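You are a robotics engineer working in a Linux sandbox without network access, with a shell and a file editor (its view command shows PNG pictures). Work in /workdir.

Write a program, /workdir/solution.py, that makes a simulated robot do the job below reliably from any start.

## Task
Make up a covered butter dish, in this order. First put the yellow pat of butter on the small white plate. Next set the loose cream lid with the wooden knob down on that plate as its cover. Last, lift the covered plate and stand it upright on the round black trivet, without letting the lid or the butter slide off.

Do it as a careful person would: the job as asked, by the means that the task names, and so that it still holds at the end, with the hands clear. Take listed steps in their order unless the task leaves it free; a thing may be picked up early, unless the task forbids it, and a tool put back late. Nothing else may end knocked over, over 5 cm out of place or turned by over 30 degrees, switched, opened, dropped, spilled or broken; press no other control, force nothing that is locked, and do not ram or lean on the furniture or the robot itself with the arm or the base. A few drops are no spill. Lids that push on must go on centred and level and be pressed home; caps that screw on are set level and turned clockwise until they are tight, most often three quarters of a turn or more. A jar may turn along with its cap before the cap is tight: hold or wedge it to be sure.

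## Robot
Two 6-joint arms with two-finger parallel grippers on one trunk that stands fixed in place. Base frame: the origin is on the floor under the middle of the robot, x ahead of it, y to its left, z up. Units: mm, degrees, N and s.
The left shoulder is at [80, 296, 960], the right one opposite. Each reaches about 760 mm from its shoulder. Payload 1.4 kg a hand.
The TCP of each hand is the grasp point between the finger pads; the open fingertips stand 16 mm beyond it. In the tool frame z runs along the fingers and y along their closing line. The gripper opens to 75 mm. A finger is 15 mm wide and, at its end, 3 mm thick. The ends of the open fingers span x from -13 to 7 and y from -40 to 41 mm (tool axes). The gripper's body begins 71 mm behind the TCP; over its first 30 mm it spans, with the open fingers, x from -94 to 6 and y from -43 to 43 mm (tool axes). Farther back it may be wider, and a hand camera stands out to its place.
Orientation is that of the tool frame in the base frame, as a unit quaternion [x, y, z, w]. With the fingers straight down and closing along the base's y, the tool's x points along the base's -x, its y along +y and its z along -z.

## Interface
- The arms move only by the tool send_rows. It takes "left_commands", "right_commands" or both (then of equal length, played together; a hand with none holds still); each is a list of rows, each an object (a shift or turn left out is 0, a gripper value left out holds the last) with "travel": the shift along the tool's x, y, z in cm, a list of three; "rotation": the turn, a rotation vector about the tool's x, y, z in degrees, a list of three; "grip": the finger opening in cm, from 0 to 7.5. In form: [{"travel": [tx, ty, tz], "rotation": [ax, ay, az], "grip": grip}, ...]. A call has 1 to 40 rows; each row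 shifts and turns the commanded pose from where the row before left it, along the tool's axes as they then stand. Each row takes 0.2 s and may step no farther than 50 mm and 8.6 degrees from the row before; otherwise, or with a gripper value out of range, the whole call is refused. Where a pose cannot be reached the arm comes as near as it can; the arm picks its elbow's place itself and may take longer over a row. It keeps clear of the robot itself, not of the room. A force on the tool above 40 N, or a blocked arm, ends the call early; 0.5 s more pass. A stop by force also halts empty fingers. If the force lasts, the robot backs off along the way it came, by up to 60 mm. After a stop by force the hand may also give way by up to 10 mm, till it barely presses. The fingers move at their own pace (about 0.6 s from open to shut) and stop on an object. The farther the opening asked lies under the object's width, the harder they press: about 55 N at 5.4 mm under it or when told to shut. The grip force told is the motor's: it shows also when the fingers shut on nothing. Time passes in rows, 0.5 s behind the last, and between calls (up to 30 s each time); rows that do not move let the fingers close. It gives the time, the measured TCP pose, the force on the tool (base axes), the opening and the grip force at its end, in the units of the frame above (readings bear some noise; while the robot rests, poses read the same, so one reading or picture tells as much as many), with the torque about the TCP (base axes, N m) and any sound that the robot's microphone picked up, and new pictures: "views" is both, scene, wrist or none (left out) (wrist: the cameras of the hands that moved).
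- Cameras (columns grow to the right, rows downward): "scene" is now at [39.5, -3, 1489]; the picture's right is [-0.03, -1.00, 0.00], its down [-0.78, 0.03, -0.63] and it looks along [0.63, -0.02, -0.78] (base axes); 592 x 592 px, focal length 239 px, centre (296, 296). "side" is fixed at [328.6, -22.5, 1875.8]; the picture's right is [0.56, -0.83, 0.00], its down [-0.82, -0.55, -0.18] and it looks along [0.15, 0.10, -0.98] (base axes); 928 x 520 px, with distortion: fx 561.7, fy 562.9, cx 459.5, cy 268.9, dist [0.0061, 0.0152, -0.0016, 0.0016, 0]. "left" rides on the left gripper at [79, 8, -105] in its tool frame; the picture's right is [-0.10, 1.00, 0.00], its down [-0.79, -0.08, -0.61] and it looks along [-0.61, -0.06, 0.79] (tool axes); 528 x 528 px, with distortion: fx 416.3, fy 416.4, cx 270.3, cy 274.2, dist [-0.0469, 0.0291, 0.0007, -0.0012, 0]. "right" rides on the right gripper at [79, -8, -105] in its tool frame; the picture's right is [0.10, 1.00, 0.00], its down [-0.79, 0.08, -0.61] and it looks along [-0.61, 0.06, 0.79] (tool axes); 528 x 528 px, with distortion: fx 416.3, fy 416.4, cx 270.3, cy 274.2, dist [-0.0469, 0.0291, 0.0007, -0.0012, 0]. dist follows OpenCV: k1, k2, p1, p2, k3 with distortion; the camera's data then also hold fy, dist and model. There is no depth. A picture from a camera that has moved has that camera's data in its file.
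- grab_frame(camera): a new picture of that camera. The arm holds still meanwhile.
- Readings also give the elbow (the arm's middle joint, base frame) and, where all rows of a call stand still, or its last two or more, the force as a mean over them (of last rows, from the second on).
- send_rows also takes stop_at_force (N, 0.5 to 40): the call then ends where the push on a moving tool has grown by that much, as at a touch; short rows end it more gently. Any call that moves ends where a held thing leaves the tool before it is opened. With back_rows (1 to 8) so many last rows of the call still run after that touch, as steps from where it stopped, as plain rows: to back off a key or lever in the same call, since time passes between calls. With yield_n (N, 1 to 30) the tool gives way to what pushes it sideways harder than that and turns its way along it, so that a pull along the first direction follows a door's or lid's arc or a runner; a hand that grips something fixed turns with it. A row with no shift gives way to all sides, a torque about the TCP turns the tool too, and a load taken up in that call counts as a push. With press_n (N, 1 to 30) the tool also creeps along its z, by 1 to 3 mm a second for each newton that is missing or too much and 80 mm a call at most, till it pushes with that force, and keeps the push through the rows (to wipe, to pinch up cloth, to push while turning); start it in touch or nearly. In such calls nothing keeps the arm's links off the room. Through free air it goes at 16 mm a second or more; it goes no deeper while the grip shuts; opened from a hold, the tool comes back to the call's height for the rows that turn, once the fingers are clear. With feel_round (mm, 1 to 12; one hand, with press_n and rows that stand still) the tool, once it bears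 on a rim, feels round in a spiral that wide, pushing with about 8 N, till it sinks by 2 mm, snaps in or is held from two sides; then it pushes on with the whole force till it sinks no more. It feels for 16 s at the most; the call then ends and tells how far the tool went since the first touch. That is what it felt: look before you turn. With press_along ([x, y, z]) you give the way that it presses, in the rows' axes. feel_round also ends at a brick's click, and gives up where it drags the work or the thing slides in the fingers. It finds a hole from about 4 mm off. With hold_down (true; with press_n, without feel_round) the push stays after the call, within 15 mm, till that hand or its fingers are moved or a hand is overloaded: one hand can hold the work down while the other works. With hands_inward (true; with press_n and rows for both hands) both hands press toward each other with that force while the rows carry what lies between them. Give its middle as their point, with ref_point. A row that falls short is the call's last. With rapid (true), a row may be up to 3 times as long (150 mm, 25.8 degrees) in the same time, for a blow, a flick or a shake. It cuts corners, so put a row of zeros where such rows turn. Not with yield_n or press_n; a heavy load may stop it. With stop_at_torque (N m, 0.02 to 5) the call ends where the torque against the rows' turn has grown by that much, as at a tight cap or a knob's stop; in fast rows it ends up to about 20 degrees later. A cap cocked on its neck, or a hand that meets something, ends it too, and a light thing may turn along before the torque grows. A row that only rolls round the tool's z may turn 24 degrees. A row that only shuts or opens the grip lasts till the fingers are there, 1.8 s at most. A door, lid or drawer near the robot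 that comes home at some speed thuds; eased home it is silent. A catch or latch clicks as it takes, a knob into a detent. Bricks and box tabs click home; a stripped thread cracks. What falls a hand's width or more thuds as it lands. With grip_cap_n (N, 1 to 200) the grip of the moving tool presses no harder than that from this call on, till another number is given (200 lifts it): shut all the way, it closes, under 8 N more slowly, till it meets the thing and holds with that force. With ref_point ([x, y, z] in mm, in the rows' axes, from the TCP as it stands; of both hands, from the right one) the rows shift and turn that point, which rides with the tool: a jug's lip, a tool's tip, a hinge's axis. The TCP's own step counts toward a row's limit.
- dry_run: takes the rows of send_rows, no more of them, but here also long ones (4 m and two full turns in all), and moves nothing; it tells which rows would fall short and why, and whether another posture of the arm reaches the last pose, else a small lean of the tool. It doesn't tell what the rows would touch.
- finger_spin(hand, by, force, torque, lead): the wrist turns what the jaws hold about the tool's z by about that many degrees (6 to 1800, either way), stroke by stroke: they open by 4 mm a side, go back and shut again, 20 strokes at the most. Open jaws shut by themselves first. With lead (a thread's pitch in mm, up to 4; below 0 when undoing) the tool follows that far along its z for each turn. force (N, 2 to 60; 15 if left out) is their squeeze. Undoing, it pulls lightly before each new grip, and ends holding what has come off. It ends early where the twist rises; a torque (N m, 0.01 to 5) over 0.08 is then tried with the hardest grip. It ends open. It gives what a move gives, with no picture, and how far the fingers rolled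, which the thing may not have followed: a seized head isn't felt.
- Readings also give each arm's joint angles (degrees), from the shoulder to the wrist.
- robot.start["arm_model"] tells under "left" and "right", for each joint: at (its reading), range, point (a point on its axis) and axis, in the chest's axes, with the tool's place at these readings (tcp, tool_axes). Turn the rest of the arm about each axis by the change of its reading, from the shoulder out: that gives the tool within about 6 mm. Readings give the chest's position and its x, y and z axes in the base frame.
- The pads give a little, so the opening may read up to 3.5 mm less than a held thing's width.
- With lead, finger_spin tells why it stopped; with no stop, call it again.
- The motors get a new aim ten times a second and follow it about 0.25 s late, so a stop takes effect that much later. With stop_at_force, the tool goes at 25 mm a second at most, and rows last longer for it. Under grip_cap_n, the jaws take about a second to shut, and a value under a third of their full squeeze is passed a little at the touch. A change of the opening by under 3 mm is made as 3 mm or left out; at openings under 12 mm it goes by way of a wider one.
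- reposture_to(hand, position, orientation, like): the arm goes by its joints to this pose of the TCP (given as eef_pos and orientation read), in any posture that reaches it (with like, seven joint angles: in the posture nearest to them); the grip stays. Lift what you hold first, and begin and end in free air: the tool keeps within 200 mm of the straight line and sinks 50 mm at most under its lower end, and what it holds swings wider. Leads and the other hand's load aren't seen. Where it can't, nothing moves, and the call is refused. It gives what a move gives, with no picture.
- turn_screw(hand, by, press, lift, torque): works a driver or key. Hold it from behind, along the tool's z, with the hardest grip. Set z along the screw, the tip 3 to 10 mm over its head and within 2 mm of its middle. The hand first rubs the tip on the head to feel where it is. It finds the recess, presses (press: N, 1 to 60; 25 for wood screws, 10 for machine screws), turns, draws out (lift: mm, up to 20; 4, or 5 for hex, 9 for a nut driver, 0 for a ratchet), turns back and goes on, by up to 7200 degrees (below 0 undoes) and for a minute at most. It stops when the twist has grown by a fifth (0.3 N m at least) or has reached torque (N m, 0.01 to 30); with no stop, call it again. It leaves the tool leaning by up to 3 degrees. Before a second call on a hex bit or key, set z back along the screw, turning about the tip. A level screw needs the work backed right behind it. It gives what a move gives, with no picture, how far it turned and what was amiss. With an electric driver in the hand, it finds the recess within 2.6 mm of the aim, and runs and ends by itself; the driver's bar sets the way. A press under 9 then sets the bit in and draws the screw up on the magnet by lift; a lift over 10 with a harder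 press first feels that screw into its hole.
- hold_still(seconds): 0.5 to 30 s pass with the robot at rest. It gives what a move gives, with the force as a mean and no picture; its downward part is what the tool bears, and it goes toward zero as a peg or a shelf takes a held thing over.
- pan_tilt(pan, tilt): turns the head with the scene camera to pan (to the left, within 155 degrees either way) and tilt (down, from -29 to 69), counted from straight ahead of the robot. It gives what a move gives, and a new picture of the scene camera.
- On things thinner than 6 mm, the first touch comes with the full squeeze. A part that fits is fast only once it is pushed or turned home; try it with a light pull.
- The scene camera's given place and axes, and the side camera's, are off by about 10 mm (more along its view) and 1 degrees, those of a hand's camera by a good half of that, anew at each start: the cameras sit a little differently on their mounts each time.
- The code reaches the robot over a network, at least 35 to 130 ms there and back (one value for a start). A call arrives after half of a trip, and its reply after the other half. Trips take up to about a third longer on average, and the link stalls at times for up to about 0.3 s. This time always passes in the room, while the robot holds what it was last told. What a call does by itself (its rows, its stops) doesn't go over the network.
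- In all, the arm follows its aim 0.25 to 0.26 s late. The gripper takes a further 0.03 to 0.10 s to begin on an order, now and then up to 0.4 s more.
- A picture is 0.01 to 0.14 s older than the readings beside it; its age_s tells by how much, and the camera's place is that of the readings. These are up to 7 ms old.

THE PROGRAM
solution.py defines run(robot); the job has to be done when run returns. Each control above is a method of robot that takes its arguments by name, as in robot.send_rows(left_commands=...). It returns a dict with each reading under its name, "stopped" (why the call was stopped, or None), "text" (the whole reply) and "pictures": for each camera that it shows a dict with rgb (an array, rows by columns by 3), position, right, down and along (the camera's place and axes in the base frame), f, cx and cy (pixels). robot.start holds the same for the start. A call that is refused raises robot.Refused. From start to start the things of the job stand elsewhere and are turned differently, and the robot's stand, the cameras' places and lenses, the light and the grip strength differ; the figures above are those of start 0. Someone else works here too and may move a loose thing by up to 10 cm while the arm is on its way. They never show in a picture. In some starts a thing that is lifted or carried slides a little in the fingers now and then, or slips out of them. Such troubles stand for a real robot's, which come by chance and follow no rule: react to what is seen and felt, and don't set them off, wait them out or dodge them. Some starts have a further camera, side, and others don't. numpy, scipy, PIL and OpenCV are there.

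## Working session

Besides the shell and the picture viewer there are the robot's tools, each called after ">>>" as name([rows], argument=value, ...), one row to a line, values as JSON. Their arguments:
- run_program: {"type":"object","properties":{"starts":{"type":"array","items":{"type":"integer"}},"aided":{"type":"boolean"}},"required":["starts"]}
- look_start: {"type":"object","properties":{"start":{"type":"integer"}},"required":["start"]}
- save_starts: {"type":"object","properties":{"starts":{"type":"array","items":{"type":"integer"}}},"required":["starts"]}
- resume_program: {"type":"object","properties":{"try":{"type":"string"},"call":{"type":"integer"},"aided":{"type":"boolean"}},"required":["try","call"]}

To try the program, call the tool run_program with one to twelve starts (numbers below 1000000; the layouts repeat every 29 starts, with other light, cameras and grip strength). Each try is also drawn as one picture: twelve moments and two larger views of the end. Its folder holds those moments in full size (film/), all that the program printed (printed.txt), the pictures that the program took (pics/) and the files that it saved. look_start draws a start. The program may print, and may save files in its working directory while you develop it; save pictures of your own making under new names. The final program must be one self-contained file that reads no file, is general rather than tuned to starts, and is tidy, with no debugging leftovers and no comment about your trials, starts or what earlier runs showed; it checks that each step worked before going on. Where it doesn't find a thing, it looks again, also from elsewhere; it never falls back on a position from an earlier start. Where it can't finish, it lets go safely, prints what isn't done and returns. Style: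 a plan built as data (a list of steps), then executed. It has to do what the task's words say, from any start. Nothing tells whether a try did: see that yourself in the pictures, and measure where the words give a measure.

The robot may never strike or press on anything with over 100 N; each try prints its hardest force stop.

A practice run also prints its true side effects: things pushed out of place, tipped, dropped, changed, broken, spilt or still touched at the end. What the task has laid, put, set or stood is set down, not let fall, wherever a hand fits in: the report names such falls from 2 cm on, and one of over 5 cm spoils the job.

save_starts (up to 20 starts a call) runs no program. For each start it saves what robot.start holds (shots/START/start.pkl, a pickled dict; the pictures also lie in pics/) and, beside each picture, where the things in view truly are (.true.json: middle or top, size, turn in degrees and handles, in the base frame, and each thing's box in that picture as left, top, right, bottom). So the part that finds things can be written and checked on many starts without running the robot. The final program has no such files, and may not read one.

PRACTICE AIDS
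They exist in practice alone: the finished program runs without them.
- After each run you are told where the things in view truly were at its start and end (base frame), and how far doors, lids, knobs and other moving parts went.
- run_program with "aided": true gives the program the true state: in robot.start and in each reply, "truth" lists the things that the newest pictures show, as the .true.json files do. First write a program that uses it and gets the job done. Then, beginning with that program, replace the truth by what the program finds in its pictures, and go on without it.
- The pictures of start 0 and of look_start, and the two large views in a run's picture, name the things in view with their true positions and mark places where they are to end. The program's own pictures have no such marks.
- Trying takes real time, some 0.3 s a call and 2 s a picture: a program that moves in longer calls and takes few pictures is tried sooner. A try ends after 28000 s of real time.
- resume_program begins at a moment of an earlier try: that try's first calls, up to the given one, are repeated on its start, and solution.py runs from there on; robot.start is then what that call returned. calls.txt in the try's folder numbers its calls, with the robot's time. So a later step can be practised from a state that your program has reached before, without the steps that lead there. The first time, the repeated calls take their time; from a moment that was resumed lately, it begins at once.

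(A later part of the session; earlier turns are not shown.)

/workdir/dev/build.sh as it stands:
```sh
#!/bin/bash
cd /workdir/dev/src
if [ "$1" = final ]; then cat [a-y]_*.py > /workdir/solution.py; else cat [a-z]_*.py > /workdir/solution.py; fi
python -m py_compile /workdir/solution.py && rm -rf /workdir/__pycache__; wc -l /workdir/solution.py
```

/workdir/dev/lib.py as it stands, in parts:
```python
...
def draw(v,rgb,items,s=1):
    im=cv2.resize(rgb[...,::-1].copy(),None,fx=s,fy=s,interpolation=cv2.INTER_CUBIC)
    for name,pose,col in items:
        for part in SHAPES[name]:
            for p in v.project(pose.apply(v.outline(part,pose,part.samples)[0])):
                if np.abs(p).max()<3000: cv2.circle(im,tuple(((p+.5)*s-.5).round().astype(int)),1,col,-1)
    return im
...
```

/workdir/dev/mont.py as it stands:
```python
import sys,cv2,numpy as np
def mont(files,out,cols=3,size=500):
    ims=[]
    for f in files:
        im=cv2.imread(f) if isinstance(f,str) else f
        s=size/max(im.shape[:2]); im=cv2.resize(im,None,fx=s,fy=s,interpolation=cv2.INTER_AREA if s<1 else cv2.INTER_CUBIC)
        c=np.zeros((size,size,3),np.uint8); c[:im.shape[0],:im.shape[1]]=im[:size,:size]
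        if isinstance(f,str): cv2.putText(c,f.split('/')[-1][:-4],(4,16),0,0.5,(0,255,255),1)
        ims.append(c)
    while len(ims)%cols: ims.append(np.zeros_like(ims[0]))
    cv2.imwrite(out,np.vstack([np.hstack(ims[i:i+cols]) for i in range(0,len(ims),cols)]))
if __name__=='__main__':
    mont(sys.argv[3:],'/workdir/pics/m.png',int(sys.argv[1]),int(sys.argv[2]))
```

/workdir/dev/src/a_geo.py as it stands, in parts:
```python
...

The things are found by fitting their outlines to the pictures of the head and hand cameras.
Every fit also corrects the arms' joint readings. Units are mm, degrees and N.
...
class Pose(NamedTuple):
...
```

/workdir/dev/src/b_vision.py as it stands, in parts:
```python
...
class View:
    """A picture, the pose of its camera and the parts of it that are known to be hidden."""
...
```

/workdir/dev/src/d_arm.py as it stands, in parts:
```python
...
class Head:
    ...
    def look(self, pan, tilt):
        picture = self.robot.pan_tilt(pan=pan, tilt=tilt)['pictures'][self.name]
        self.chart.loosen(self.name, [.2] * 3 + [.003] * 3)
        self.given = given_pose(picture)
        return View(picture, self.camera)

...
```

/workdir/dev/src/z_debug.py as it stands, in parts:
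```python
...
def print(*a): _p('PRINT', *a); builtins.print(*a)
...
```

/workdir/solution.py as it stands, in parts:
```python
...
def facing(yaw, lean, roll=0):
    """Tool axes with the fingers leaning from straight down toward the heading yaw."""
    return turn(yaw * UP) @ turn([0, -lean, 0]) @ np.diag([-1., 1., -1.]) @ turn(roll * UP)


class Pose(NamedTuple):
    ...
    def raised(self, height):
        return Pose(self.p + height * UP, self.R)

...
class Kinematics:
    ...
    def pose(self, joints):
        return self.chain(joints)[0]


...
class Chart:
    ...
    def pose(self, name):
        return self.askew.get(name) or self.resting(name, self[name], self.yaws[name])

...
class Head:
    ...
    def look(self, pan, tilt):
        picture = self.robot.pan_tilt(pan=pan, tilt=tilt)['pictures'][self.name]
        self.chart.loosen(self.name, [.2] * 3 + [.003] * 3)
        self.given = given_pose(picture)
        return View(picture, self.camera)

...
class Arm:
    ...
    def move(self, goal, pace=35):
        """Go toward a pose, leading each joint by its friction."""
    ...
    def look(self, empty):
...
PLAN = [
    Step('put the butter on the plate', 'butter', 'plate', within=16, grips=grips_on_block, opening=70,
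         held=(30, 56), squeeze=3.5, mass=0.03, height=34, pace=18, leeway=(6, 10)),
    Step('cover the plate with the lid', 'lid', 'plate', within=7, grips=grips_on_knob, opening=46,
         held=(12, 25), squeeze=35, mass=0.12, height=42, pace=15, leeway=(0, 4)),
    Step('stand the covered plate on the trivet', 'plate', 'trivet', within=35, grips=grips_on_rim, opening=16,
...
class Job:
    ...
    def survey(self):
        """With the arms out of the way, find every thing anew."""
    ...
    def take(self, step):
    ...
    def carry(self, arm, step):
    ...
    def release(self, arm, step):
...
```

```bash
cd /workdir/runs/006_start0; cut -c1-150 out.txt | sed 's/  */ /g' | grep -v ' fit ' | sed 's/ err \[[^]]*\]$//' | head -150
```

```text
0 == survey []
1 move l [ 298 244 1005] by [ 0 0 120] err [-2. -0.3 -0.4] 0.0 F [-1.8 0.6 -3.1] w 75.0 m20
2 move l [ 238 461 1030] by [102 199 25] err [-0.3 -3.2 1.4] 0.3 F [ 1.6 -0.9 1.8] w 75.0 m44
3 move r [ 296 -247 1005] by [ 0 0 121] err [-0.9 0.2 0.5] 0.3 F [-3.7 0.2 -2.7] w 75.0 m19
4 move r [ 238 -461 1030] by [ 101 -197 25] err [-1.1 -0.5 0.3] 0.3 F [2.1 2. 1.1] w 75.0 m44
5 note trivet [762.6 15.2 907.8] -true [-2.4 -9.8 -2.2]
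5 note plate [437.2 -22.7 906.4] -true [ 7.2 -11.7 -3.6]
5 note lid [462.5 206.8 905.9] -true [ 8.5 -13.2 -4.1]
5 note butter [ 557.3 -198. 905.9] -true [ 9.3 -10. -4.1]
5 == take ['butter']
5 grasp right [ 553. -198. 925.4] lean 30 skew -12 m48 clear 50 cpu 0.0
6 grip (70,) 69.9 0.1 t 12.7
7 move r [ 498 -198 1036] by [314 196 5] err [ 0.7 -0.1 1.2] 0.4 F [-7. -0.6 -3.9] w 69.9 m40
8 note butter [ 549.9 -195.4 906.2] d [-7.4 2.7] -true [ 1.9 -7.4 -3.8]
8 grasp right [ 546. -195.3 926.1] lean 25 skew -13 m40 clear 61 cpu 0.0
9 grip (70,) 69.9 0.0 t 18.2
10 move r [ 527 -195 967] by [ 24 3 -78] err [ 0.7 -0.3 3.5] 0.4 F [-4.2 0.7 -0.8] w 69.9 m38
11 note butter [ 558.2 -194.8 904.9] d [8.3 0.5] -true [10.2 -6.8 -5.1]
12 move r [ 542 -194 951] by [ 9 -6 -15] err [2. 1.6 1.3] 0.4 F [-10.4 0.5 -3.7] w 69.9 m36
13 move r [ 545 -195 945] by [ 1 -2 -8] err [ 2.2 0.4 -0.2] 0.5 F [-8.1 -0.1 -1.7] w 69.9 m36
14 move r [ 545 -195 945] by [-2 0 0] err [ 1.5 -0.8 -0.3] 0.4 F [-3.2 0.8 -0.6] w 69.9 m36
15 note butter [ 560.5 -194.2 904.3] d [2.3 0.6] -true [12.5 -6.2 -5.7]
16 move r [ 554 -194 931] by [ 6 0 -13] err [1.9 0.9 1. ] 0.2 F [-12.3 -0.2 -2.2] w 69.9 m35
17 move r [ 557 -194 924] by [ 1 -2 -7] err [ 1.7 -1.3 1.1] 0.4 F [-0.9 1.2 2.3] w 69.9 m35
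18 move r [ 557 -194 924] by [-2 1 -1] err [-0.2 0.1 -1.5] 0.3 F [-5. -0.5 0. ] w 69.9 m35
19 note butter [ 561.6 -193.1 904.2] d [1.1 1.1] -true [13.6 -5.1 -5.8]
20 move r [ 558 -193 924] by [1 2 2] err [-0.7 -1.5 -1.3] 0.3 F [-7.9 -1.3 -1.8] w 69.9 m35
21 move r [ 558 -193 924] by [1 2 1] err [ 1.8 -0.5 1.1] 0.2 F [ 2.2 -0.3 0.8] w 69.9 m35
22 move r [ 558 -193 924] by [-2 1 -1] err [ 1.4 -1.1 -1. ] 0.2 F [ 6.4 -0.8 3.1] w 69.9 m35
23 grip (0, 3.5) 37.8 3.6 t 31.6
23 == carry ['right', 'butter']
24 move r [ 558 -194 957] by [ 0 0 34] err [ 0.7 0.2 -2.5] 0.4 F [-12. -0.4 -4.5] w 37.6 m26
25 hold [ 3.1 0.2 19.2] up [-24.5 -0. -51.8] at [ 563.4 -193.1 935.6] False
26 move r [506 -99 956] by [ -9 107 1] err [ 0.1 -0.9 -6.6] 1.1 F [ 8.6 -0.1 2.2] w 37.6 m37
27 hold [ 3.6 0. 19. ] up [-25. 0.5 -51.6] at [510.4 -98.7 930.2] False
28 move r [437 -22 957] by [ -9 104 8] err [-0.5 -0.4 1.4] 0.3 F [ 6.9 -0.4 0.9] w 37.6 m48
29 note plate [440.9 -14.9 905.7] d [0.1 3.6] -true [10.9 -3.9 -4.3]
29 hold [ 3.7 0. 19. ] up [-25.3 0.2 -51.4] at [439.6 -18. 941. ] True
30 move r [437 -18 939] by [ 3 2 -20] err [0.1 2.6 5.7] 0.9 F [ 0.4 -0.4 2. ] w 37.6 m51
31 move r [437 -18 939] by [ 0 -3 -6] err [-0. 1.1 -2.5] 0.2 F [-2.4 0.2 0.2] w 37.6 m51
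32 move r [437 -18 939] by [ 0 -1 3] err [ 0.1 1.1 -0.9] 0.2 F [-2.1 0.6 -2.6] w 37.6 m51
33 note plate [442.1 -15.3 905.8] d [ 1.2 -0.4] -true [12.1 -4.3 -4.2]
33 hold [ 4.1 -0.1 18.8] up [-24.4 0.5 -51.8] at [439.7 -13.6 919.6] True
34 move r [439 -18 936] by [ 1 -3 -3] err [ 0.2 -1. -1.9] 0.2 F [-6.1 1. -2. ] w 37.6 m49
35 move r [439 -18 936] by [0 1 2] err [ 0.2 0.4 -1.6] 0.1 F [ 3.3 -0.8 -0.7] w 37.6 m49
36 move r [439 -18 930] by [ 0 0 -4] err [ 0.3 -0.3 1.3] 0.2 F [ 1.7 -0.2 1.3] w 37.6 m50
37 note plate [442.2 -15.1 905.9] d [0.1 0.3] -true [12.2 -4.1 -4.1]
37 hold [ 4.8 -0.3 17.6] up [-25.4 0.8 -51.4] at [441.9 -16.1 913. ] True
37 == release ['right', 'butter']
38 grip (53.6,) 53.8 0.1 t 47.3
39 move r [427 -27 963] by [-15 0 32] err [ 0.2 -0.6 -4.8] 0.4 F [-0.9 -0.6 -3. ] w 53.8 m48
40 move r [ 403 -46 1041] by [-32 0 83] err [-0.4 -0.7 0.3] 0.3 F [3.6 0.1 0.5] w 53.8 m37
41 note butter [442.3 -16.8 911.8] d [ 0.4 -0.7] -true [12.3 -4.8 -4.2]
41 == survey []
42 move r [ 238 -461 1030] by [ 156 -418 -11] err [ 0.1 -1.7 2.8] 0.5 F [4.7 1.2 3.4] w 53.8 m32
43 note trivet [769.9 24.6 905.7] -true [ 4.9 -0.4 -4.3]
43 note plate [440.2 -13.6 905.6] -true [10.2 -2.6 -4.4]
43 note lid [464.5 216.6 905.5] -true [10.5 -3.4 -4.5]
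43 note butter [440.4 -14.4 911.5] -true [10.4 -2.4 -4.5]
43 == take ['lid']
43 grasp left [460.2 217.5 951. ] lean 30 skew 0 m74 clear 76 cpu 0.1
44 grip (46,) 46.0 0.0 t 60.6
45 move l [ 406 229 1061] by [ 210 -192 30] err [-2.7 0.5 0.3] 0.1 F [-0.5 1.6 0.9] w 46.0 m61
46 note lid [462.3 217.9 906.6] d [-2.2 1.3] -true [ 8.3 -2.1 -3.4]
46 grasp left [458. 218.8 952.2] lean 30 skew 0 m74 clear 76 cpu 0.0
47 grip (46,) 46.0 0.1 t 65.2
48 move l [436 223 991] by [ 25 4 -74] err [ 1. -0.4 0.7] 0.2 F [-3.2 -0.4 0.1] w 46.0 m72
49 note lid [463.6 217.3 906.5] d [ 1.3 -0.6] -true [ 9.6 -2.7 -3.5]
50 move l [445 221 977] by [ 8 0 -13] err [-0.9 -0. -1.1] 0.3 F [-0. 0.1 1.3] w 46.0 m72
51 move l [449 220 971] by [ 4 0 -5] err [1.3 0.9 0.3] 0.1 F [1.3 0.1 1.4] w 46.0 m73
52 note lid [463.5 216.3 906.7] d [-0.1 -1. ] -true [ 9.5 -3.7 -3.3]
53 move l [456 218 958] by [ 6 -3 -13] err [ 0.4 1.7 -1.1] 0.2 F [-1.2 0.7 0.7] w 46.0 m73
54 move l [459 217 952] by [ 3 -2 -5] err [ 0.3 1. -0.8] 0.1 F [-0.8 0.2 1.6] w 46.0 m74
55 note lid [463.2 215.3 906.9] d [-0.3 -1. ] -true [ 9.2 -4.7 -3.1]
56 move l [459 216 952] by [ 0 -3 1] err [ 0.6 -0.1 -0.7] 0.2 F [-1.7 1.1 0.1] w 46.0 m74
57 grip (0, 35) 20.3 32.1 t 74.4
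57 == carry ['left', 'lid']
58 move l [458 216 994] by [ 0 0 42] err [-0.2 0.2 -6.6] 0.7 F [ 0. 0.9 -3.2] w 20.3 m65
59 move l [458 216 994] by [0 0 7] err [-1.2 0. -0.5] 0.2 F [ 0.1 0.7 -3.5] w 20.3 m65
60 hold [18.8 -0.4 40.6] up [-28.6 -0. -49.6] at [460.8 215.1 948.7] False
61 move l [463 106 993] by [ 53 -97 0] err [-0.6 -0.6 4. ] 0.4 F [-6.1 2. -4. ] w 20.3 m53
62 note plate [439.7 -13.3 907. ] d [-0.1 -0.2] -true [ 9.7 -2.3 -3. ]
62 hold [18.9 -0.3 40.6] up [-28.7 -0. -49.6] at [466.1 105.9 952.5] True
63 move l [437 -11 994] by [ 55 -108 -4] err [-1.7 1. 0.6] 0.3 F [-5.1 0.8 -2. ] w 20.3 m38
64 note plate [439.3 -12.7 906.9] d [-0.4 0.7] -true [ 9.3 -1.7 -3.1]
64 hold [18.9 -0.2 40.4] up [-28.7 0. -49.6] at [441.6 -9.7 947.4] True
65 move l [436 -10 969] by [ 0 -4 -23] err [-0.1 -2. -2.9] 0.8 F [6.2 0.8 0.2] w 20.3 m45
66 move l [436 -10 969] by [0 2 3] err [ 0. -1.4 0.4] 0.3 F [9.1 0.4 2.8] w 20.3 m45
67 note plate [440.3 -13.4 906.8] d [ 1. -0.7] -true [10.3 -2.4 -3.2]
67 hold [19.1 -0.1 40.2] up [-28.7 0. -49.6] at [438.6 -14.6 924.7] True
68 move l [438 -11 965] by [ 1 2 -4] err [-0.4 -0.6 -0.5] 0.1 F [ 6.9 -0.3 0.7] w 20.3 m45
69 move l [438 -11 959] by [ 0 1 -6] err [ 3.1 -0.4 5.2] 1.3 F [ 4.5 -1.1 3.1] w 20.3 m47
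70 move l [438 -11 959] by [-3 0 -5] err [4.6 0.2 5. ] 1.7 F [-4.7 0.1 -0.1] w 20.3 m47
71 note plate [440.8 -12.3 906.9] d [0.5 1.1] -true [10.8 -1.3 -3.1]
71 hold [19. -0.1 40.3] up [-28.6 0.1 -49.6] at [445. -17.9 920.6] True
71 == release ['left', 'lid']
72 grip (36.3,) 36.5 0.0 t 92.5
73 move l [426 -3 995] by [-19 0 30] err [-3.4 -0.1 -8.8] 2.0 F [ 0.4 1. -2.7] w 36.5 m47
74 move l [ 395 23 1066] by [-37 0 80] err [-1.4 0.3 2.8] 0.3 F [ 0. 0.1 -2.1] w 36.5 m35
75 note lid [444.4 -18.2 916.7] d [-0.6 -0.3] -true [12.4 -3.2 -6.3]
75 == survey []
76 move l [ 238 461 1030] by [176 427 -37] err [-1.1 1.1 3.5] 0.4 F [ 4.4 -2.3 4. ] w 36.5 m36
77 note trivet [770.8 25. 907.6] -true [ 5.8 0. -2.4]
77 note plate [439.6 -12.6 907.6] -true [ 9.6 -1.6 -2.4]
77 note lid [446.9 -17.8 916.5] -true [14.9 -1.8 -6.5]
77 note butter [797.3 426.9 907.5] -true [367.3 437.9 -8.5]
77 == take ['plate']
77 grasp left [376.3 36.9 927.5] lean 58 skew 0 m90 clear 26 cpu 0.0
78 grip (40,) 40.5 0.1 t 106.0
79 move l [ 304 96 1001] by [ 286 -236 -32] err [-1.3 -1.3 2. ] 0.3 F [-0.6 2.6 1.5] w 40.5 m77
80 note plate [439.9 -13.1 907.5] d [ 0.3 -0.5] -true [ 9.9 -2.1 -2.5]
80 grasp left [376.6 36.5 927.5] lean 58 skew 0 m89 clear 26 cpu 0.0
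81 grip (16,) 16.3 0.1 t 112.2
82 move l [347 61 951] by [ 55 1 -54] err [ 0.3 -1. -0.3] 0.1 F [-1.1 3.1 1.1] w 16.3 m75
83 note plate [439.4 -13.5 907.3] d [-0.5 -0.4] -true [ 9.4 -2.5 -2.7]
84 move l [357 52 943] by [14 0 -8] err [-0.6 -0.7 -0.7] 0.2 F [-4.3 0. 0.6] w 16.3 m80
85 move l [362 48 939] by [ 6 1 -3] err [ 1.4 -1. 0.8] 0.2 F [-2.8 -0.2 1.8] w 16.3 m82
86 note plate [439.5 -13.6 907.1] d [ 0.1 -0. ] -true [ 9.5 -2.6 -2.9]
87 move l [372 40 931] by [12 1 -9] err [0.8 0.1 1.2] 0.2 F [-2.7 -0.5 1.3] w 16.3 m88
88 move l [376 36 927] by [ 5 0 -5] err [0.4 0.7 0.9] 0.2 F [-2.5 -0.1 -0.3] w 16.3 m90
89 note plate [439.2 -14.1 907.3] d [-0.3 -0.5] -true [ 9.2 -3.1 -2.7]
90 grip (0, 200) 2.1 55.1 t 120.2
90 == carry ['left', 'plate']
91 move l [377 37 964] by [ 0 0 38] err [-11.2 -2. -21.7] 4.7 F [-0.5 0.1 -5.3] w 2.1 m92
92 move l [377 37 964] by [11 2 22] err [ -7.4 -0.3 -11.6] 3.1 F [-0.3 0.9 -5.5] w 2.1 m92
93 note trivet [770.6 24.7 907.7] d [-0.4 0.1] -true [ 5.6 -0.3 -2.3]
93 hold [ 0.4 -24.9 78. ] up [ 1.3 -48. -31.3] at [431.7 -9.4 930.7] True
94 move l [475 25 958] by [95 44 3] err [ 1.4 -2.9 11.3] 0.5 F [-4.9 -0.4 -3.5] w 2.1 m88
95 hold [ 1.2 -17.9 80.9] up [ -3. -51. -26.] at [537.8 -22.4 938.5] False
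96 move l [584 28 966] by [94 56 -3] err [ 1.8 -1.9 10.3] 0.9 F [-4.5 -0.7 -3.7] w 2.1 m70
97 hold [ -1.4 -23.9 79.7] up [ -3.7 -52.9 -21.6] at [656.9 -11.3 956.1] False
98 move l [693 55 950] by [ 90 67 -27] err [ 7.5 -1.7 8.4] 1.2 F [-8.6 -0.7 -2.1] w 2.1 m48
99 hold [ -3.3 -28.7 76.8] up [ -1.2 -49.8 -28.4] at [776.7 22.3 955. ] False
100 move l [694 52 948] by [ -6 -1 -10] err [ 2.5 0.4 -0.5] 1.1 F [-8.2 -1.4 -3.3] w 2.1 m38
101 move l [694 52 948] by [-3 0 0] err [2.1 0.1 0.5] 0.8 F [-2.7 -0.5 -4.3] w 2.1 m38
102 hold [ 0.6 -24.7 77.7] up [ 0.9 -47.9 -31.4] at [770.1 20.7 932.3] False
103 move l [697 53 953] by [0 3 4] err [-0.3 -0.5 3.8] 0.1 F [-8.3 -0.4 -3.8] w 2.1 m31
104 move l [697 53 953] by [ 0 1 -4] err [-0.4 -0.1 2.8] 0.3 F [-4.2 -0.5 -2.1] w 2.1 m31
105 move l [697 53 953] by [ 0 0 -3] err [ 0.9 -0.3 2.8] 0.2 F [-8.9 -0.9 -2.9] w 2.1 m31
106 move l [697 53 947] by [-1 0 -9] err [2.5 0.1 7.5] 0.7 F [-4.7 -0.3 -0.7] w 2.1 m32
107 move l [697 53 947] by [-2 0 -8] err [ 3.5 -0.2 5. ] 1.5 F [ 3.5 -0.1 1.1] w 2.1 m32
108 hold [ -2.7 -26.6 75.4] up [ 4.5 -47.3 -32.1] at [774.6 26.6 934.4] False
108 == release ['left', 'plate']
109 grip (16,) 16.0 0.4 t 154.3
110 move l [675 62 974] by [-30 0 18] err [5.1 0.1 6.4] 1.9 F [ 8.1 -0.2 -0.2] w 16.0 m45
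111 move l [ 619 84 1031] by [-66 0 51] err [0.2 0.4 4.8] 1.5 F [ 6.9 -0.9 0.6] w 16.0 m62
112 note plate [773.6 26.7 925.7] d [-1. 0.1] -true [ 9.6 2.7 -2.3]
112 == survey []
113 move l [ 238 461 1030] by [-31 534 -3] err [0.9 2.9 6.1] 0.5 F [ 2.9 -0.7 1.6] w 16.0 m35
114 note trivet [772.2 24.9 907.7] -true [ 7.2 -0.1 -2.3]
```

View /workdir/runs/006_start0/film.png

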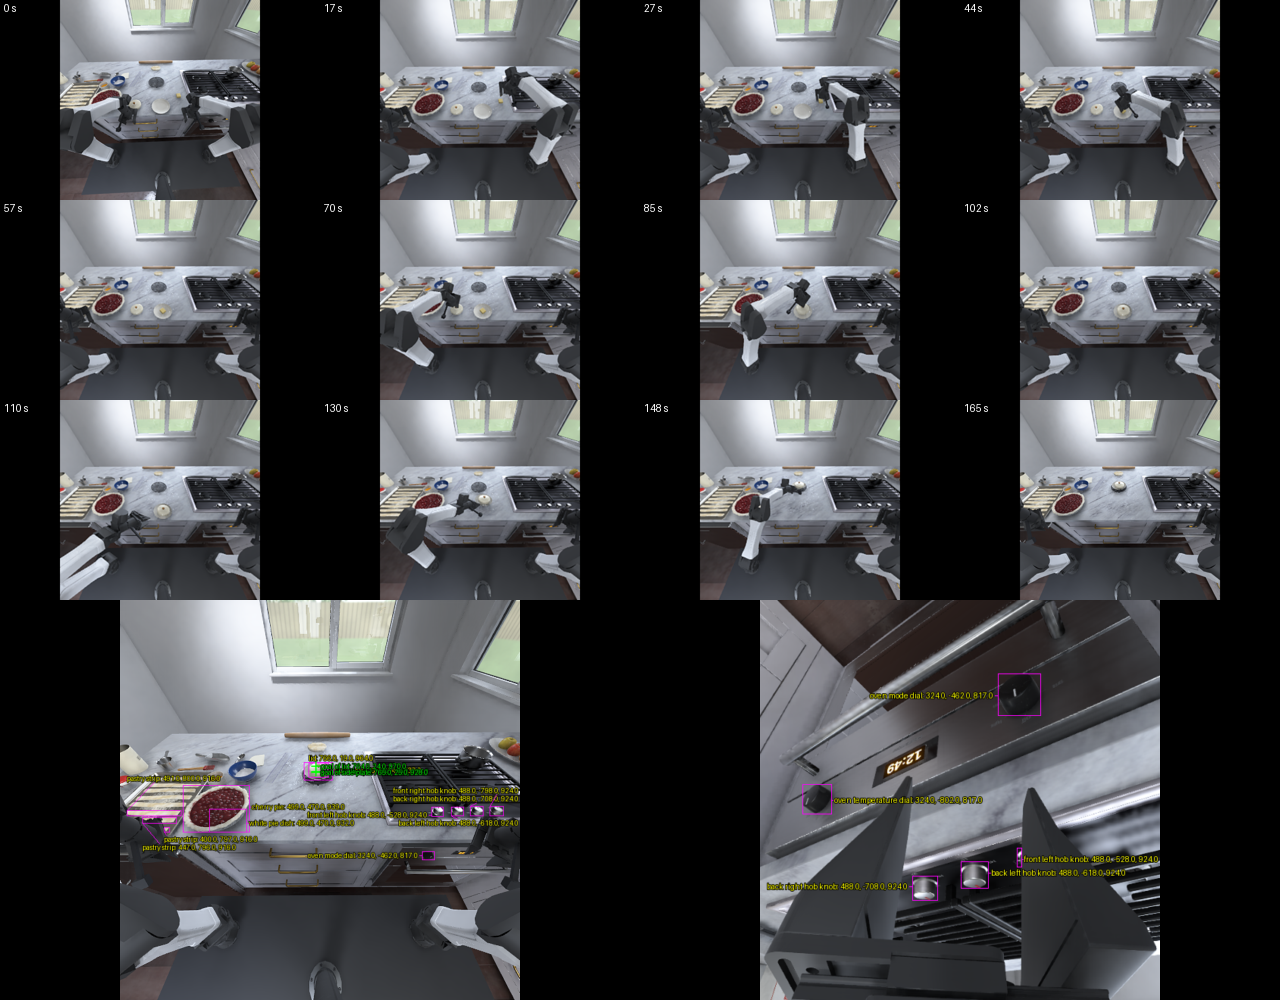

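```bash
cd /workdir/dev; cat > show.py <<'E'
from lib import *
from mont import mont
def load(run):
    L=pickle.load(open(glob.glob(f'/workdir/runs/{run}/log.pkl')[0],'rb'))
    return L['start'],{e[1]:e for e in L['log'] if e[0]=='call'},[e for e in L['log'] if e[0]=='search']
def frame(calls,searches,n,overlay=True,s=1):
    pic=list(calls[n][4]['pictures'].values())[0]; im=pic['rgb']
    for e in searches:
        if e[1]==n and overlay:
            v=View(pic,Pose(*e[3])); pose,sc=e[4][0]
            im=draw(v,im,[(e[2],Pose(*pose),(0,200,0) if sc>0.42 else (0,0,255))])[...,::-1]
    im=im[...,::-1].copy()
    if calls[n][2]=='pan_tilt': im=cv2.resize(im[150:400,170:420],(528,528),interpolation=cv2.INTER_CUBIC)
    cv2.putText(im,str(n)+' '+' '.join(f'{e[2][0]}{e[4][0][1]:.2f}' for e in searches if e[1]==n),(4,18),0,.6,(0,255,255),2)
    return im
if __name__=='__main__':
    ims=[]
    for a in sys.argv[3:]:
        if '_' in a: st,calls,searches=load(a); continue
        ims.append(frame(calls,searches,int(a.rstrip('r')),not a.endswith('r')))
    mont(ims,'/workdir/pics/m.png',int(sys.argv[1]),int(sys.argv[2]))
E
python show.py 4 400 006_start0 19 37 55 71 75r 80 83r 89 93 97 102 108
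python - <<'E'
from show import *
st,calls,S=load('006_start0')
for n in (41,43,71,75,77,89,93,95,97,99,102,108,112,114):
    T={x['name']:x for x in calls[n][4]['truth']}
    print(n,[(k[:6],T[k].get('centre'),T[k].get('tilt'),T[k].get('foot_top_z')) for k in ('butter pat','lid','side plate') if k in T])
E
```

```text
41 [('butter', [430.0, -12.0, 927.0], None, None), ('lid', [454.0, 220.0, 932.0], 0, [910.0, 954.0]), ('side p', [430.0, -11.0, 920.0], 0, [910.0, 930.0])]
43 [('butter', [430.0, -12.0, 927.0], None, None), ('lid', [454.0, 220.0, 932.0], 0, [910.0, 954.0]), ('side p', [430.0, -11.0, 920.0], 0, [910.0, 930.0])]
71 [('butter', [429.0, -11.0, 927.0], None, None), ('lid', [432.0, -15.0, 945.0], 2, [922.0, 969.0]), ('side p', [430.0, -11.0, 920.0], 0, [910.0, 930.0])]
75 [('butter', [430.0, -11.0, 927.0], None, None), ('lid', [432.0, -15.0, 945.0], 0, [923.0, 968.0]), ('side p', [430.0, -11.0, 920.0], 0, [910.0, 930.0])]
77 [('butter', [430.0, -11.0, 927.0], None, None), ('lid', [432.0, -16.0, 945.0], 1, [923.0, 968.0]), ('side p', [430.0, -11.0, 920.0], 0, [910.0, 930.0])]
89 [('butter', [429.0, -11.0, 927.0], None, None), ('lid', [431.0, -16.0, 945.0], 0, [923.0, 968.0]), ('side p', [430.0, -11.0, 920.0], 0, [910.0, 930.0])]
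93 [('butter', [422.0, -7.0, 944.0], None, None), ('lid', [425.0, -13.0, 962.0], 7, [932.0, 992.0]), ('side p', [422.0, -7.0, 936.0], 6, [914.0, 959.0])]
95 [('butter', [529.0, -22.0, 960.0], None, None), ('lid', [532.0, -27.0, 978.0], 7, [949.0, 1006.0]), ('side p', [529.0, -21.0, 952.0], 6, [932.0, 973.0])]
97 [('butter', [644.0, -12.0, 971.0], None, None), ('lid', [647.0, -16.0, 990.0], 3, [964.0, 1015.0]), ('side p', [645.0, -12.0, 964.0], 2, [950.0, 979.0])]
99 [('butter', [762.0, 19.0, 965.0], None, None), ('lid', [763.0, 15.0, 983.0], 5, [956.0, 1011.0]), ('side p', [764.0, 19.0, 958.0], 6, [937.0, 978.0])]
102 [('butter', [761.0, 23.0, 946.0], None, None), ('lid', [763.0, 19.0, 964.0], 1, [941.0, 987.0]), ('side p', [761.0, 23.0, 938.0], 1, [927.0, 950.0])]
108 [('butter', [765.0, 23.0, 947.0], None, None), ('lid', [768.0, 20.0, 965.0], 3, [940.0, 991.0]), ('side p', [765.0, 24.0, 940.0], 3, [926.0, 954.0])]
112 [('butter', [764.0, 23.0, 945.0], None, None), ('lid', [766.0, 19.0, 964.0], 1, [941.0, 986.0]), ('side p', [764.0, 24.0, 938.0], 0, [928.0, 948.0])]
114 [('butter', [764.0, 23.0, 945.0], None, None), ('lid', [766.0, 19.0, 964.0], 1, [941.0, 986.0]), ('side p', [764.0, 24.0, 938.0], 0, [928.0, 948.0])]
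```

View /workdir/pics/m.png

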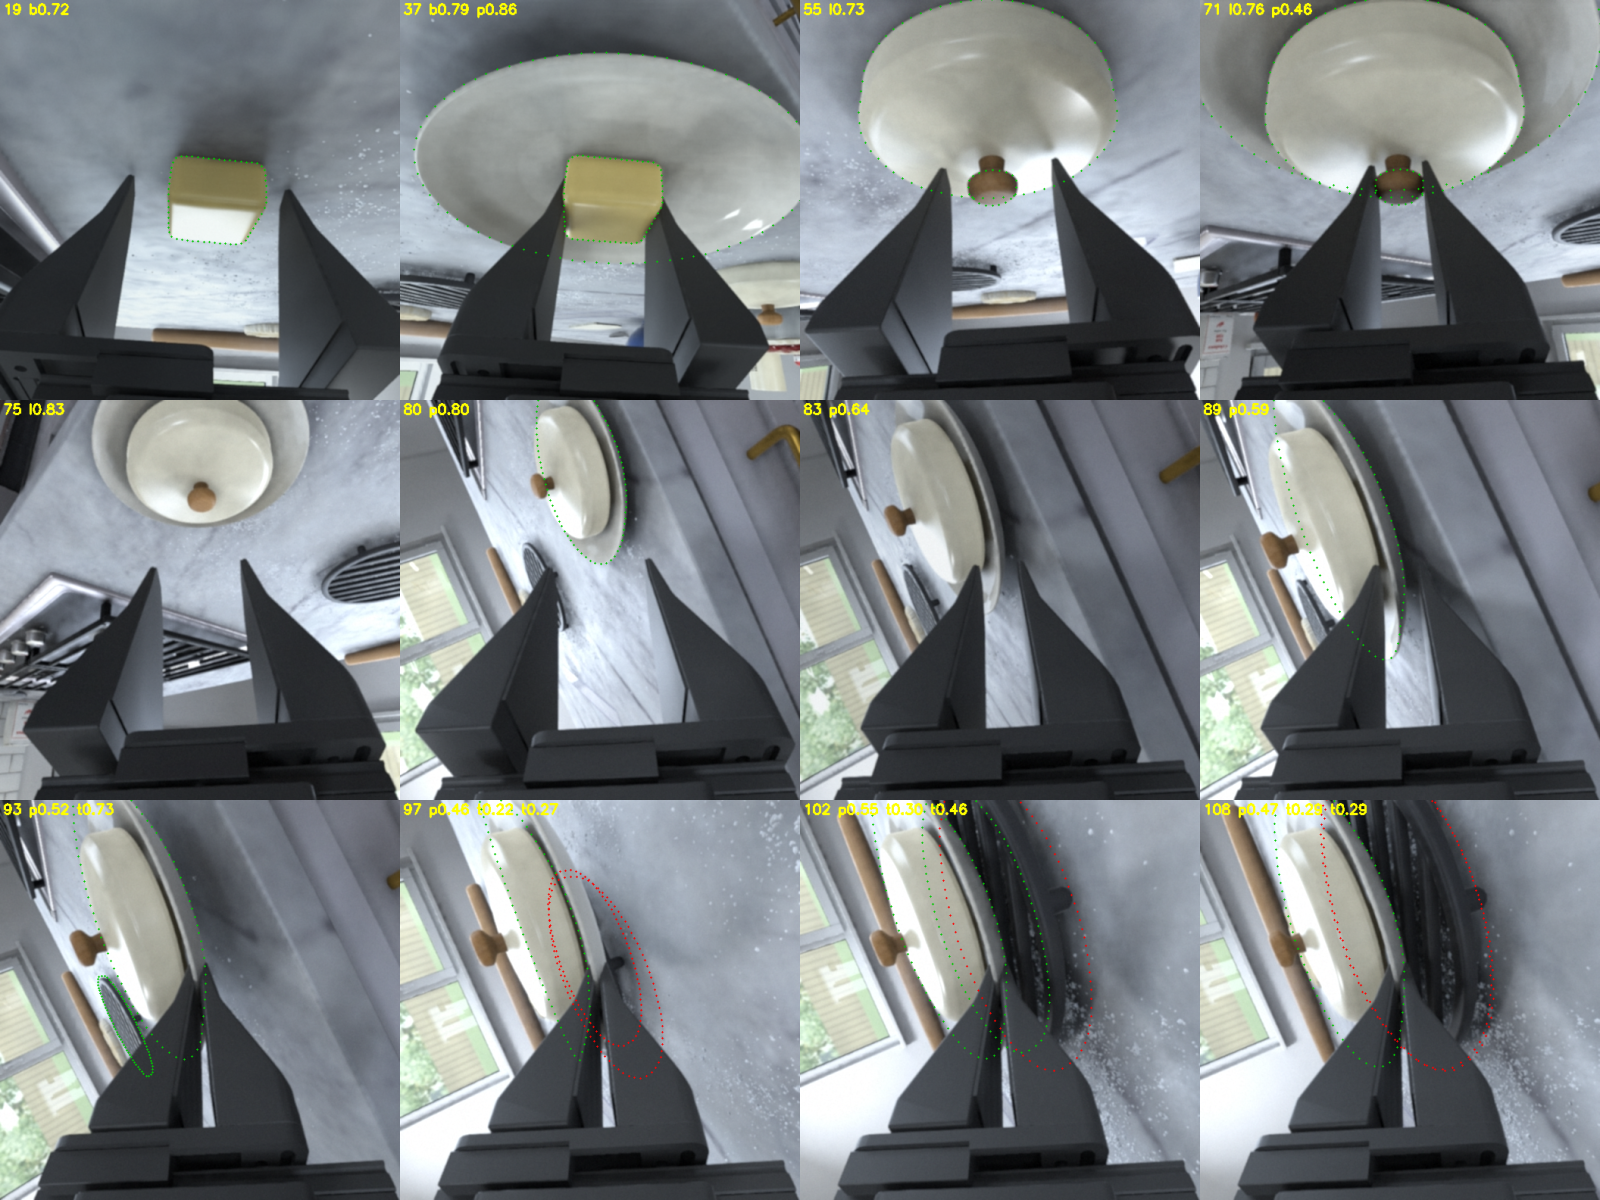

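```bash
cd /workdir/dev; ./build.sh; cat >> ../solution.py <<'E'
def _run(robot):
    job=Job(robot); job.survey(); step=PLAN[1]
    arm=job.take(step)
    arm.move(arm.pose.raised(60),15)
    other=[a for a in job.arms if a is not arm][0]
    p=arm.pose; arm.move(Pose(np.array([480,100,1070.]),facing(-25,80)),20); arm.look(False); job.head.look(0,48)
    arm.move(p,20)
    job.carry(arm,step); job.release(arm,step)
    step=PLAN[2]; arm=job.take(step)
E
python - <<'E'
import cv2
a=cv2.imread('/workdir/runs/006_start0/pics/089_left.png'); b=cv2.imread('/workdir/runs/006_start0/pics/083_left.png')
f=lambda x:cv2.rotate(cv2.resize(x,None,fx=2.6,fy=2.6,interpolation=cv2.INTER_CUBIC),cv2.ROTATE_90_CLOCKWISE)
cv2.imwrite('/workdir/pics/m.png',cv2.vconcat([f(a[0:360,70:300]),f(b[0:360,90:320])]))
E
```

```text
1021 /workdir/solution.py[ WARN:0@0.012] global loadsave.cpp:275 findDecoder imread_('/workdir/runs/006_start0/pics/089_left.png'): can't open/read file: check file path/integrity
[ WARN:0@0.013] global loadsave.cpp:275 findDecoder imread_('/workdir/runs/006_start0/pics/083_left.png'): can't open/read file: check file path/integrity
Traceback (most recent call last):
  File "<stdin>", line 4, in <module>
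TypeError: 'NoneType' object is not subscriptable
```

>>> run_program(starts=[0], aided=true)

```text
start 0: the program ran to its end; ended at 75 s after 54 calls; force stops 0; side effects: butter plate is still touched; picture: runs/007_start0/film.png
truly, at the start (base frame, mm): butter pat middle [548.0, -188.0, 921.0]; butter plate top [430.0, -11.0, 916.0], turned -93.0 degrees; lid middle [454.0, 220.0, 932.0], turned -90.0 degrees; side plate middle [430.0, -11.0, 920.0], turned -93.0 degrees; trivet top [765.0, 25.0, 928.0], turned 69.0 degrees; oven mode dial middle [324.0, -462.0, 817.0], turned to 0.0 degrees (shut 0.0, open 270.0); cherry pie middle [499.0, 470.0, 939.0], turned -90.0 degrees; baking unit top drawer middle [581.0, 140.0, 744.0], slid to 0.0 (shut 0.0, open 420.0); front left hob knob middle [488.0, -528.0, 924.0], turned to 0.0 degrees (shut 0.0, open 180.0); back left hob knob middle [488.0, -618.0, 924.0], turned to 0.0 degrees (shut 0.0, open 180.0)
truly, at the end (base frame, mm): butter pat middle [548.0, -188.0, 921.0]; butter plate top [431.0, -11.0, 916.0], turned -93.0 degrees; lid middle [431.0, -11.0, 938.0], turned -117.0 degrees; side plate middle [431.0, -11.0, 920.0], turned -93.0 degrees; trivet top [765.0, 25.0, 928.0], turned 69.0 degrees; oven mode dial middle [324.0, -462.0, 817.0], turned to 0.0 degrees (shut 0.0, open 270.0); front left hob knob middle [488.0, -528.0, 924.0], turned to 0.0 degrees (shut 0.0, open 180.0); baking unit top drawer middle [581.0, 140.0, 744.0], slid to 0.0 (shut 0.0, open 420.0); back left hob knob middle [488.0, -618.0, 924.0], turned to 0.0 degrees (shut 0.0, open 180.0); back right hob knob middle [488.0, -708.0, 924.0], turned to 0.0 degrees (shut 0.0, open 180.0);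 trivet middle [765.0, 25.0, 919.0], turned 69.0 degrees; oven temperature dial middle [324.0, -802.0, 817.0], turned to 0.0 degrees (shut 0.0, open 260.0); front right hob knob middle [488.0, -798.0, 924.0], turned to 0.0 degrees (shut 0.0, open 180.0)
truly, parts that move: oven mode dial turns from 0 (shut) to 270 (open) degrees: 0 at the start, 0 to 0 on the way, 0 at the end; baking unit top drawer slides from 0 (shut) to 420 (open) mm: 0 at the start, 0 to 0 on the way, 0 at the end; front left hob knob turns from 0 (shut) to 180 (open) degrees: 0 at the start, 0 to 0 on the way, 0 at the end; back left hob knob turns from 0 (shut) to 180 (open) degrees: 0 at the start, 0 to 0 on the way, 0 at the end; back right hob knob turns from 0 (shut) to 180 (open) degrees: 0 at the start, 0 to 0 on the way, 0 at the end; front right hob knob turns from 0 (shut) to 180 (open) degrees: 0 at the start, 0 to 0 on the way, 0 at the end; oven temperature dial turns from 0 (shut) to 260 (open) degrees: 0 at the start, 0 to 0 on the way, 0 at the end
```

View /workdir/pics/m.png

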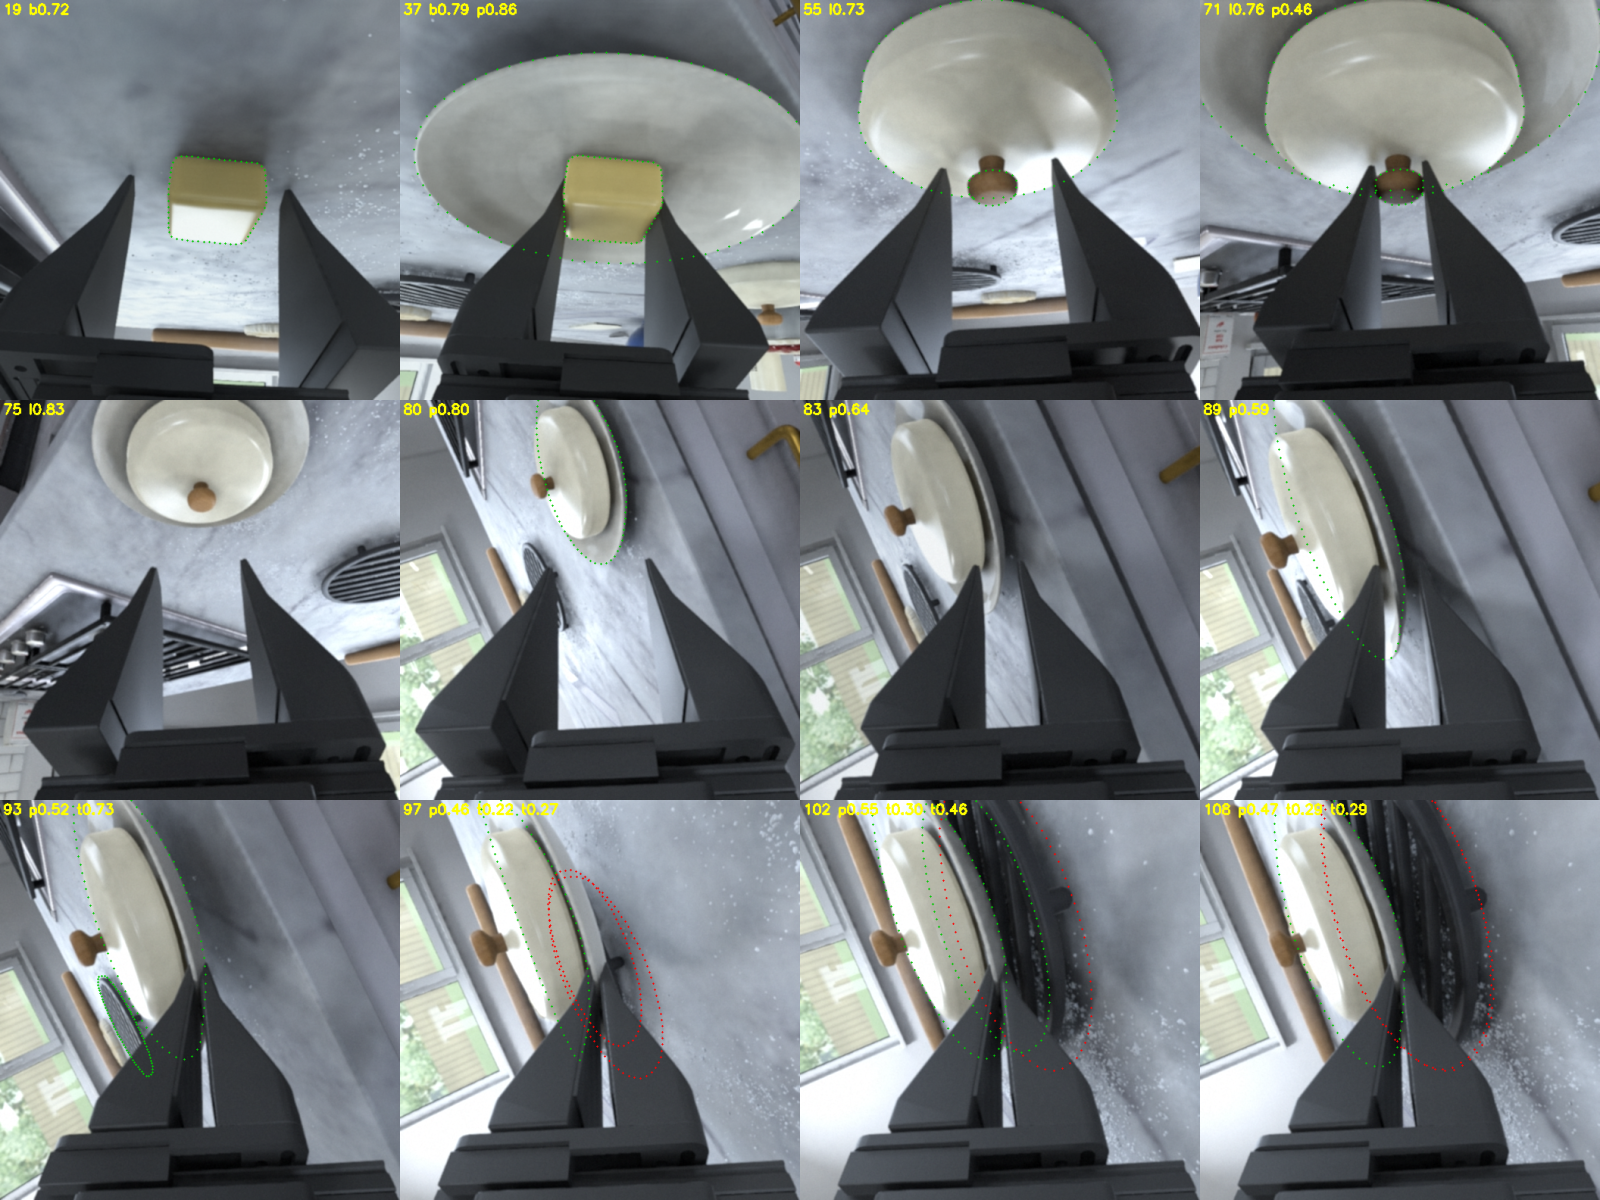

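```bash
cd /workdir/dev; ls ../runs/007_start0/pics | grep png | tr '\n' ' '; python - <<'E'
from show import *
st,calls,S=load('007_start0')
ns=[n for n in calls if calls[n][4].get('pictures')]; print(ns)
for n in ns:
    T={x['name']:x for x in calls[n][4]['truth']}
    print(n,[(k[:6],T[k].get('centre'),T[k].get('tilt'),T[k].get('foot_top_z')) for k in ('lid',) if k in T])
g=lambda c,n:list(c[n][4]['pictures'].values())[0]['rgb'][...,::-1].copy()
st6,c6,_=load('006_start0')
f=lambda x:cv2.rotate(cv2.resize(x,None,fx=2,fy=2,interpolation=cv2.INTER_CUBIC),cv2.ROTATE_90_CLOCKWISE)
k=[n for n in ns if calls[n][2]=='pan_tilt'][1]
mont([g(calls,k-1),g(calls,k)[200:340,190:330],f(g(c6,89)[0:360,70:300]),f(g(calls,ns[-1])[0:360,70:300])],'/workdir/pics/m.png',2,640)
E
```

```text
000_left.png 000_right.png 000_scene.png 000_side.png 006_scene.png 010_left.png 013_left.png 018_left.png 021_left.png 027_left.png 028_scene.png 032_left.png 034_left.png 037_left.png 040_left.png 043_left.png 049_left.png 053_left.png 056_left.png 061_left.png 064_left.png [5, 8, 11, 15, 18, 22, 23, 26, 28, 30, 33, 36, 40, 43, 46, 50, 53]
5 [('lid', [454.0, 220.0, 932.0], 0, [910.0, 954.0])]
8 [('lid', [454.0, 220.0, 932.0], 0, [910.0, 954.0])]
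11 [('lid', [454.0, 220.0, 932.0], 0, [910.0, 954.0])]
15 [('lid', [454.0, 220.0, 932.0], 0, [910.0, 954.0])]
18 [('lid', [454.0, 220.0, 932.0], 0, [910.0, 954.0])]
22 [('lid', [494.0, 103.0, 1053.0], 49, [990.0, 1117.0])]
23 [('lid', [494.0, 103.0, 1053.0], 49, [990.0, 1117.0])]
26 [('lid', [453.0, 215.0, 977.0], 0, [955.0, 999.0])]
28 [('lid', [462.0, 110.0, 973.0], 1, [951.0, 996.0])]
30 [('lid', [434.0, -9.0, 970.0], 1, [948.0, 993.0])]
33 [('lid', [429.0, -10.0, 949.0], 0, [927.0, 971.0])]
36 [('lid', [430.0, -10.0, 940.0], 0, [918.0, 962.0])]
40 [('lid', [430.0, -10.0, 938.0], 0, [916.0, 960.0])]
43 [('lid', [430.0, -10.0, 938.0], 0, [916.0, 960.0])]
46 [('lid', [430.0, -10.0, 938.0], 0, [916.0, 960.0])]
50 [('lid', [430.0, -10.0, 938.0], 0, [916.0, 960.0])]
53 [('lid', [430.0, -10.0, 938.0], 0, [916.0, 960.0])]
```

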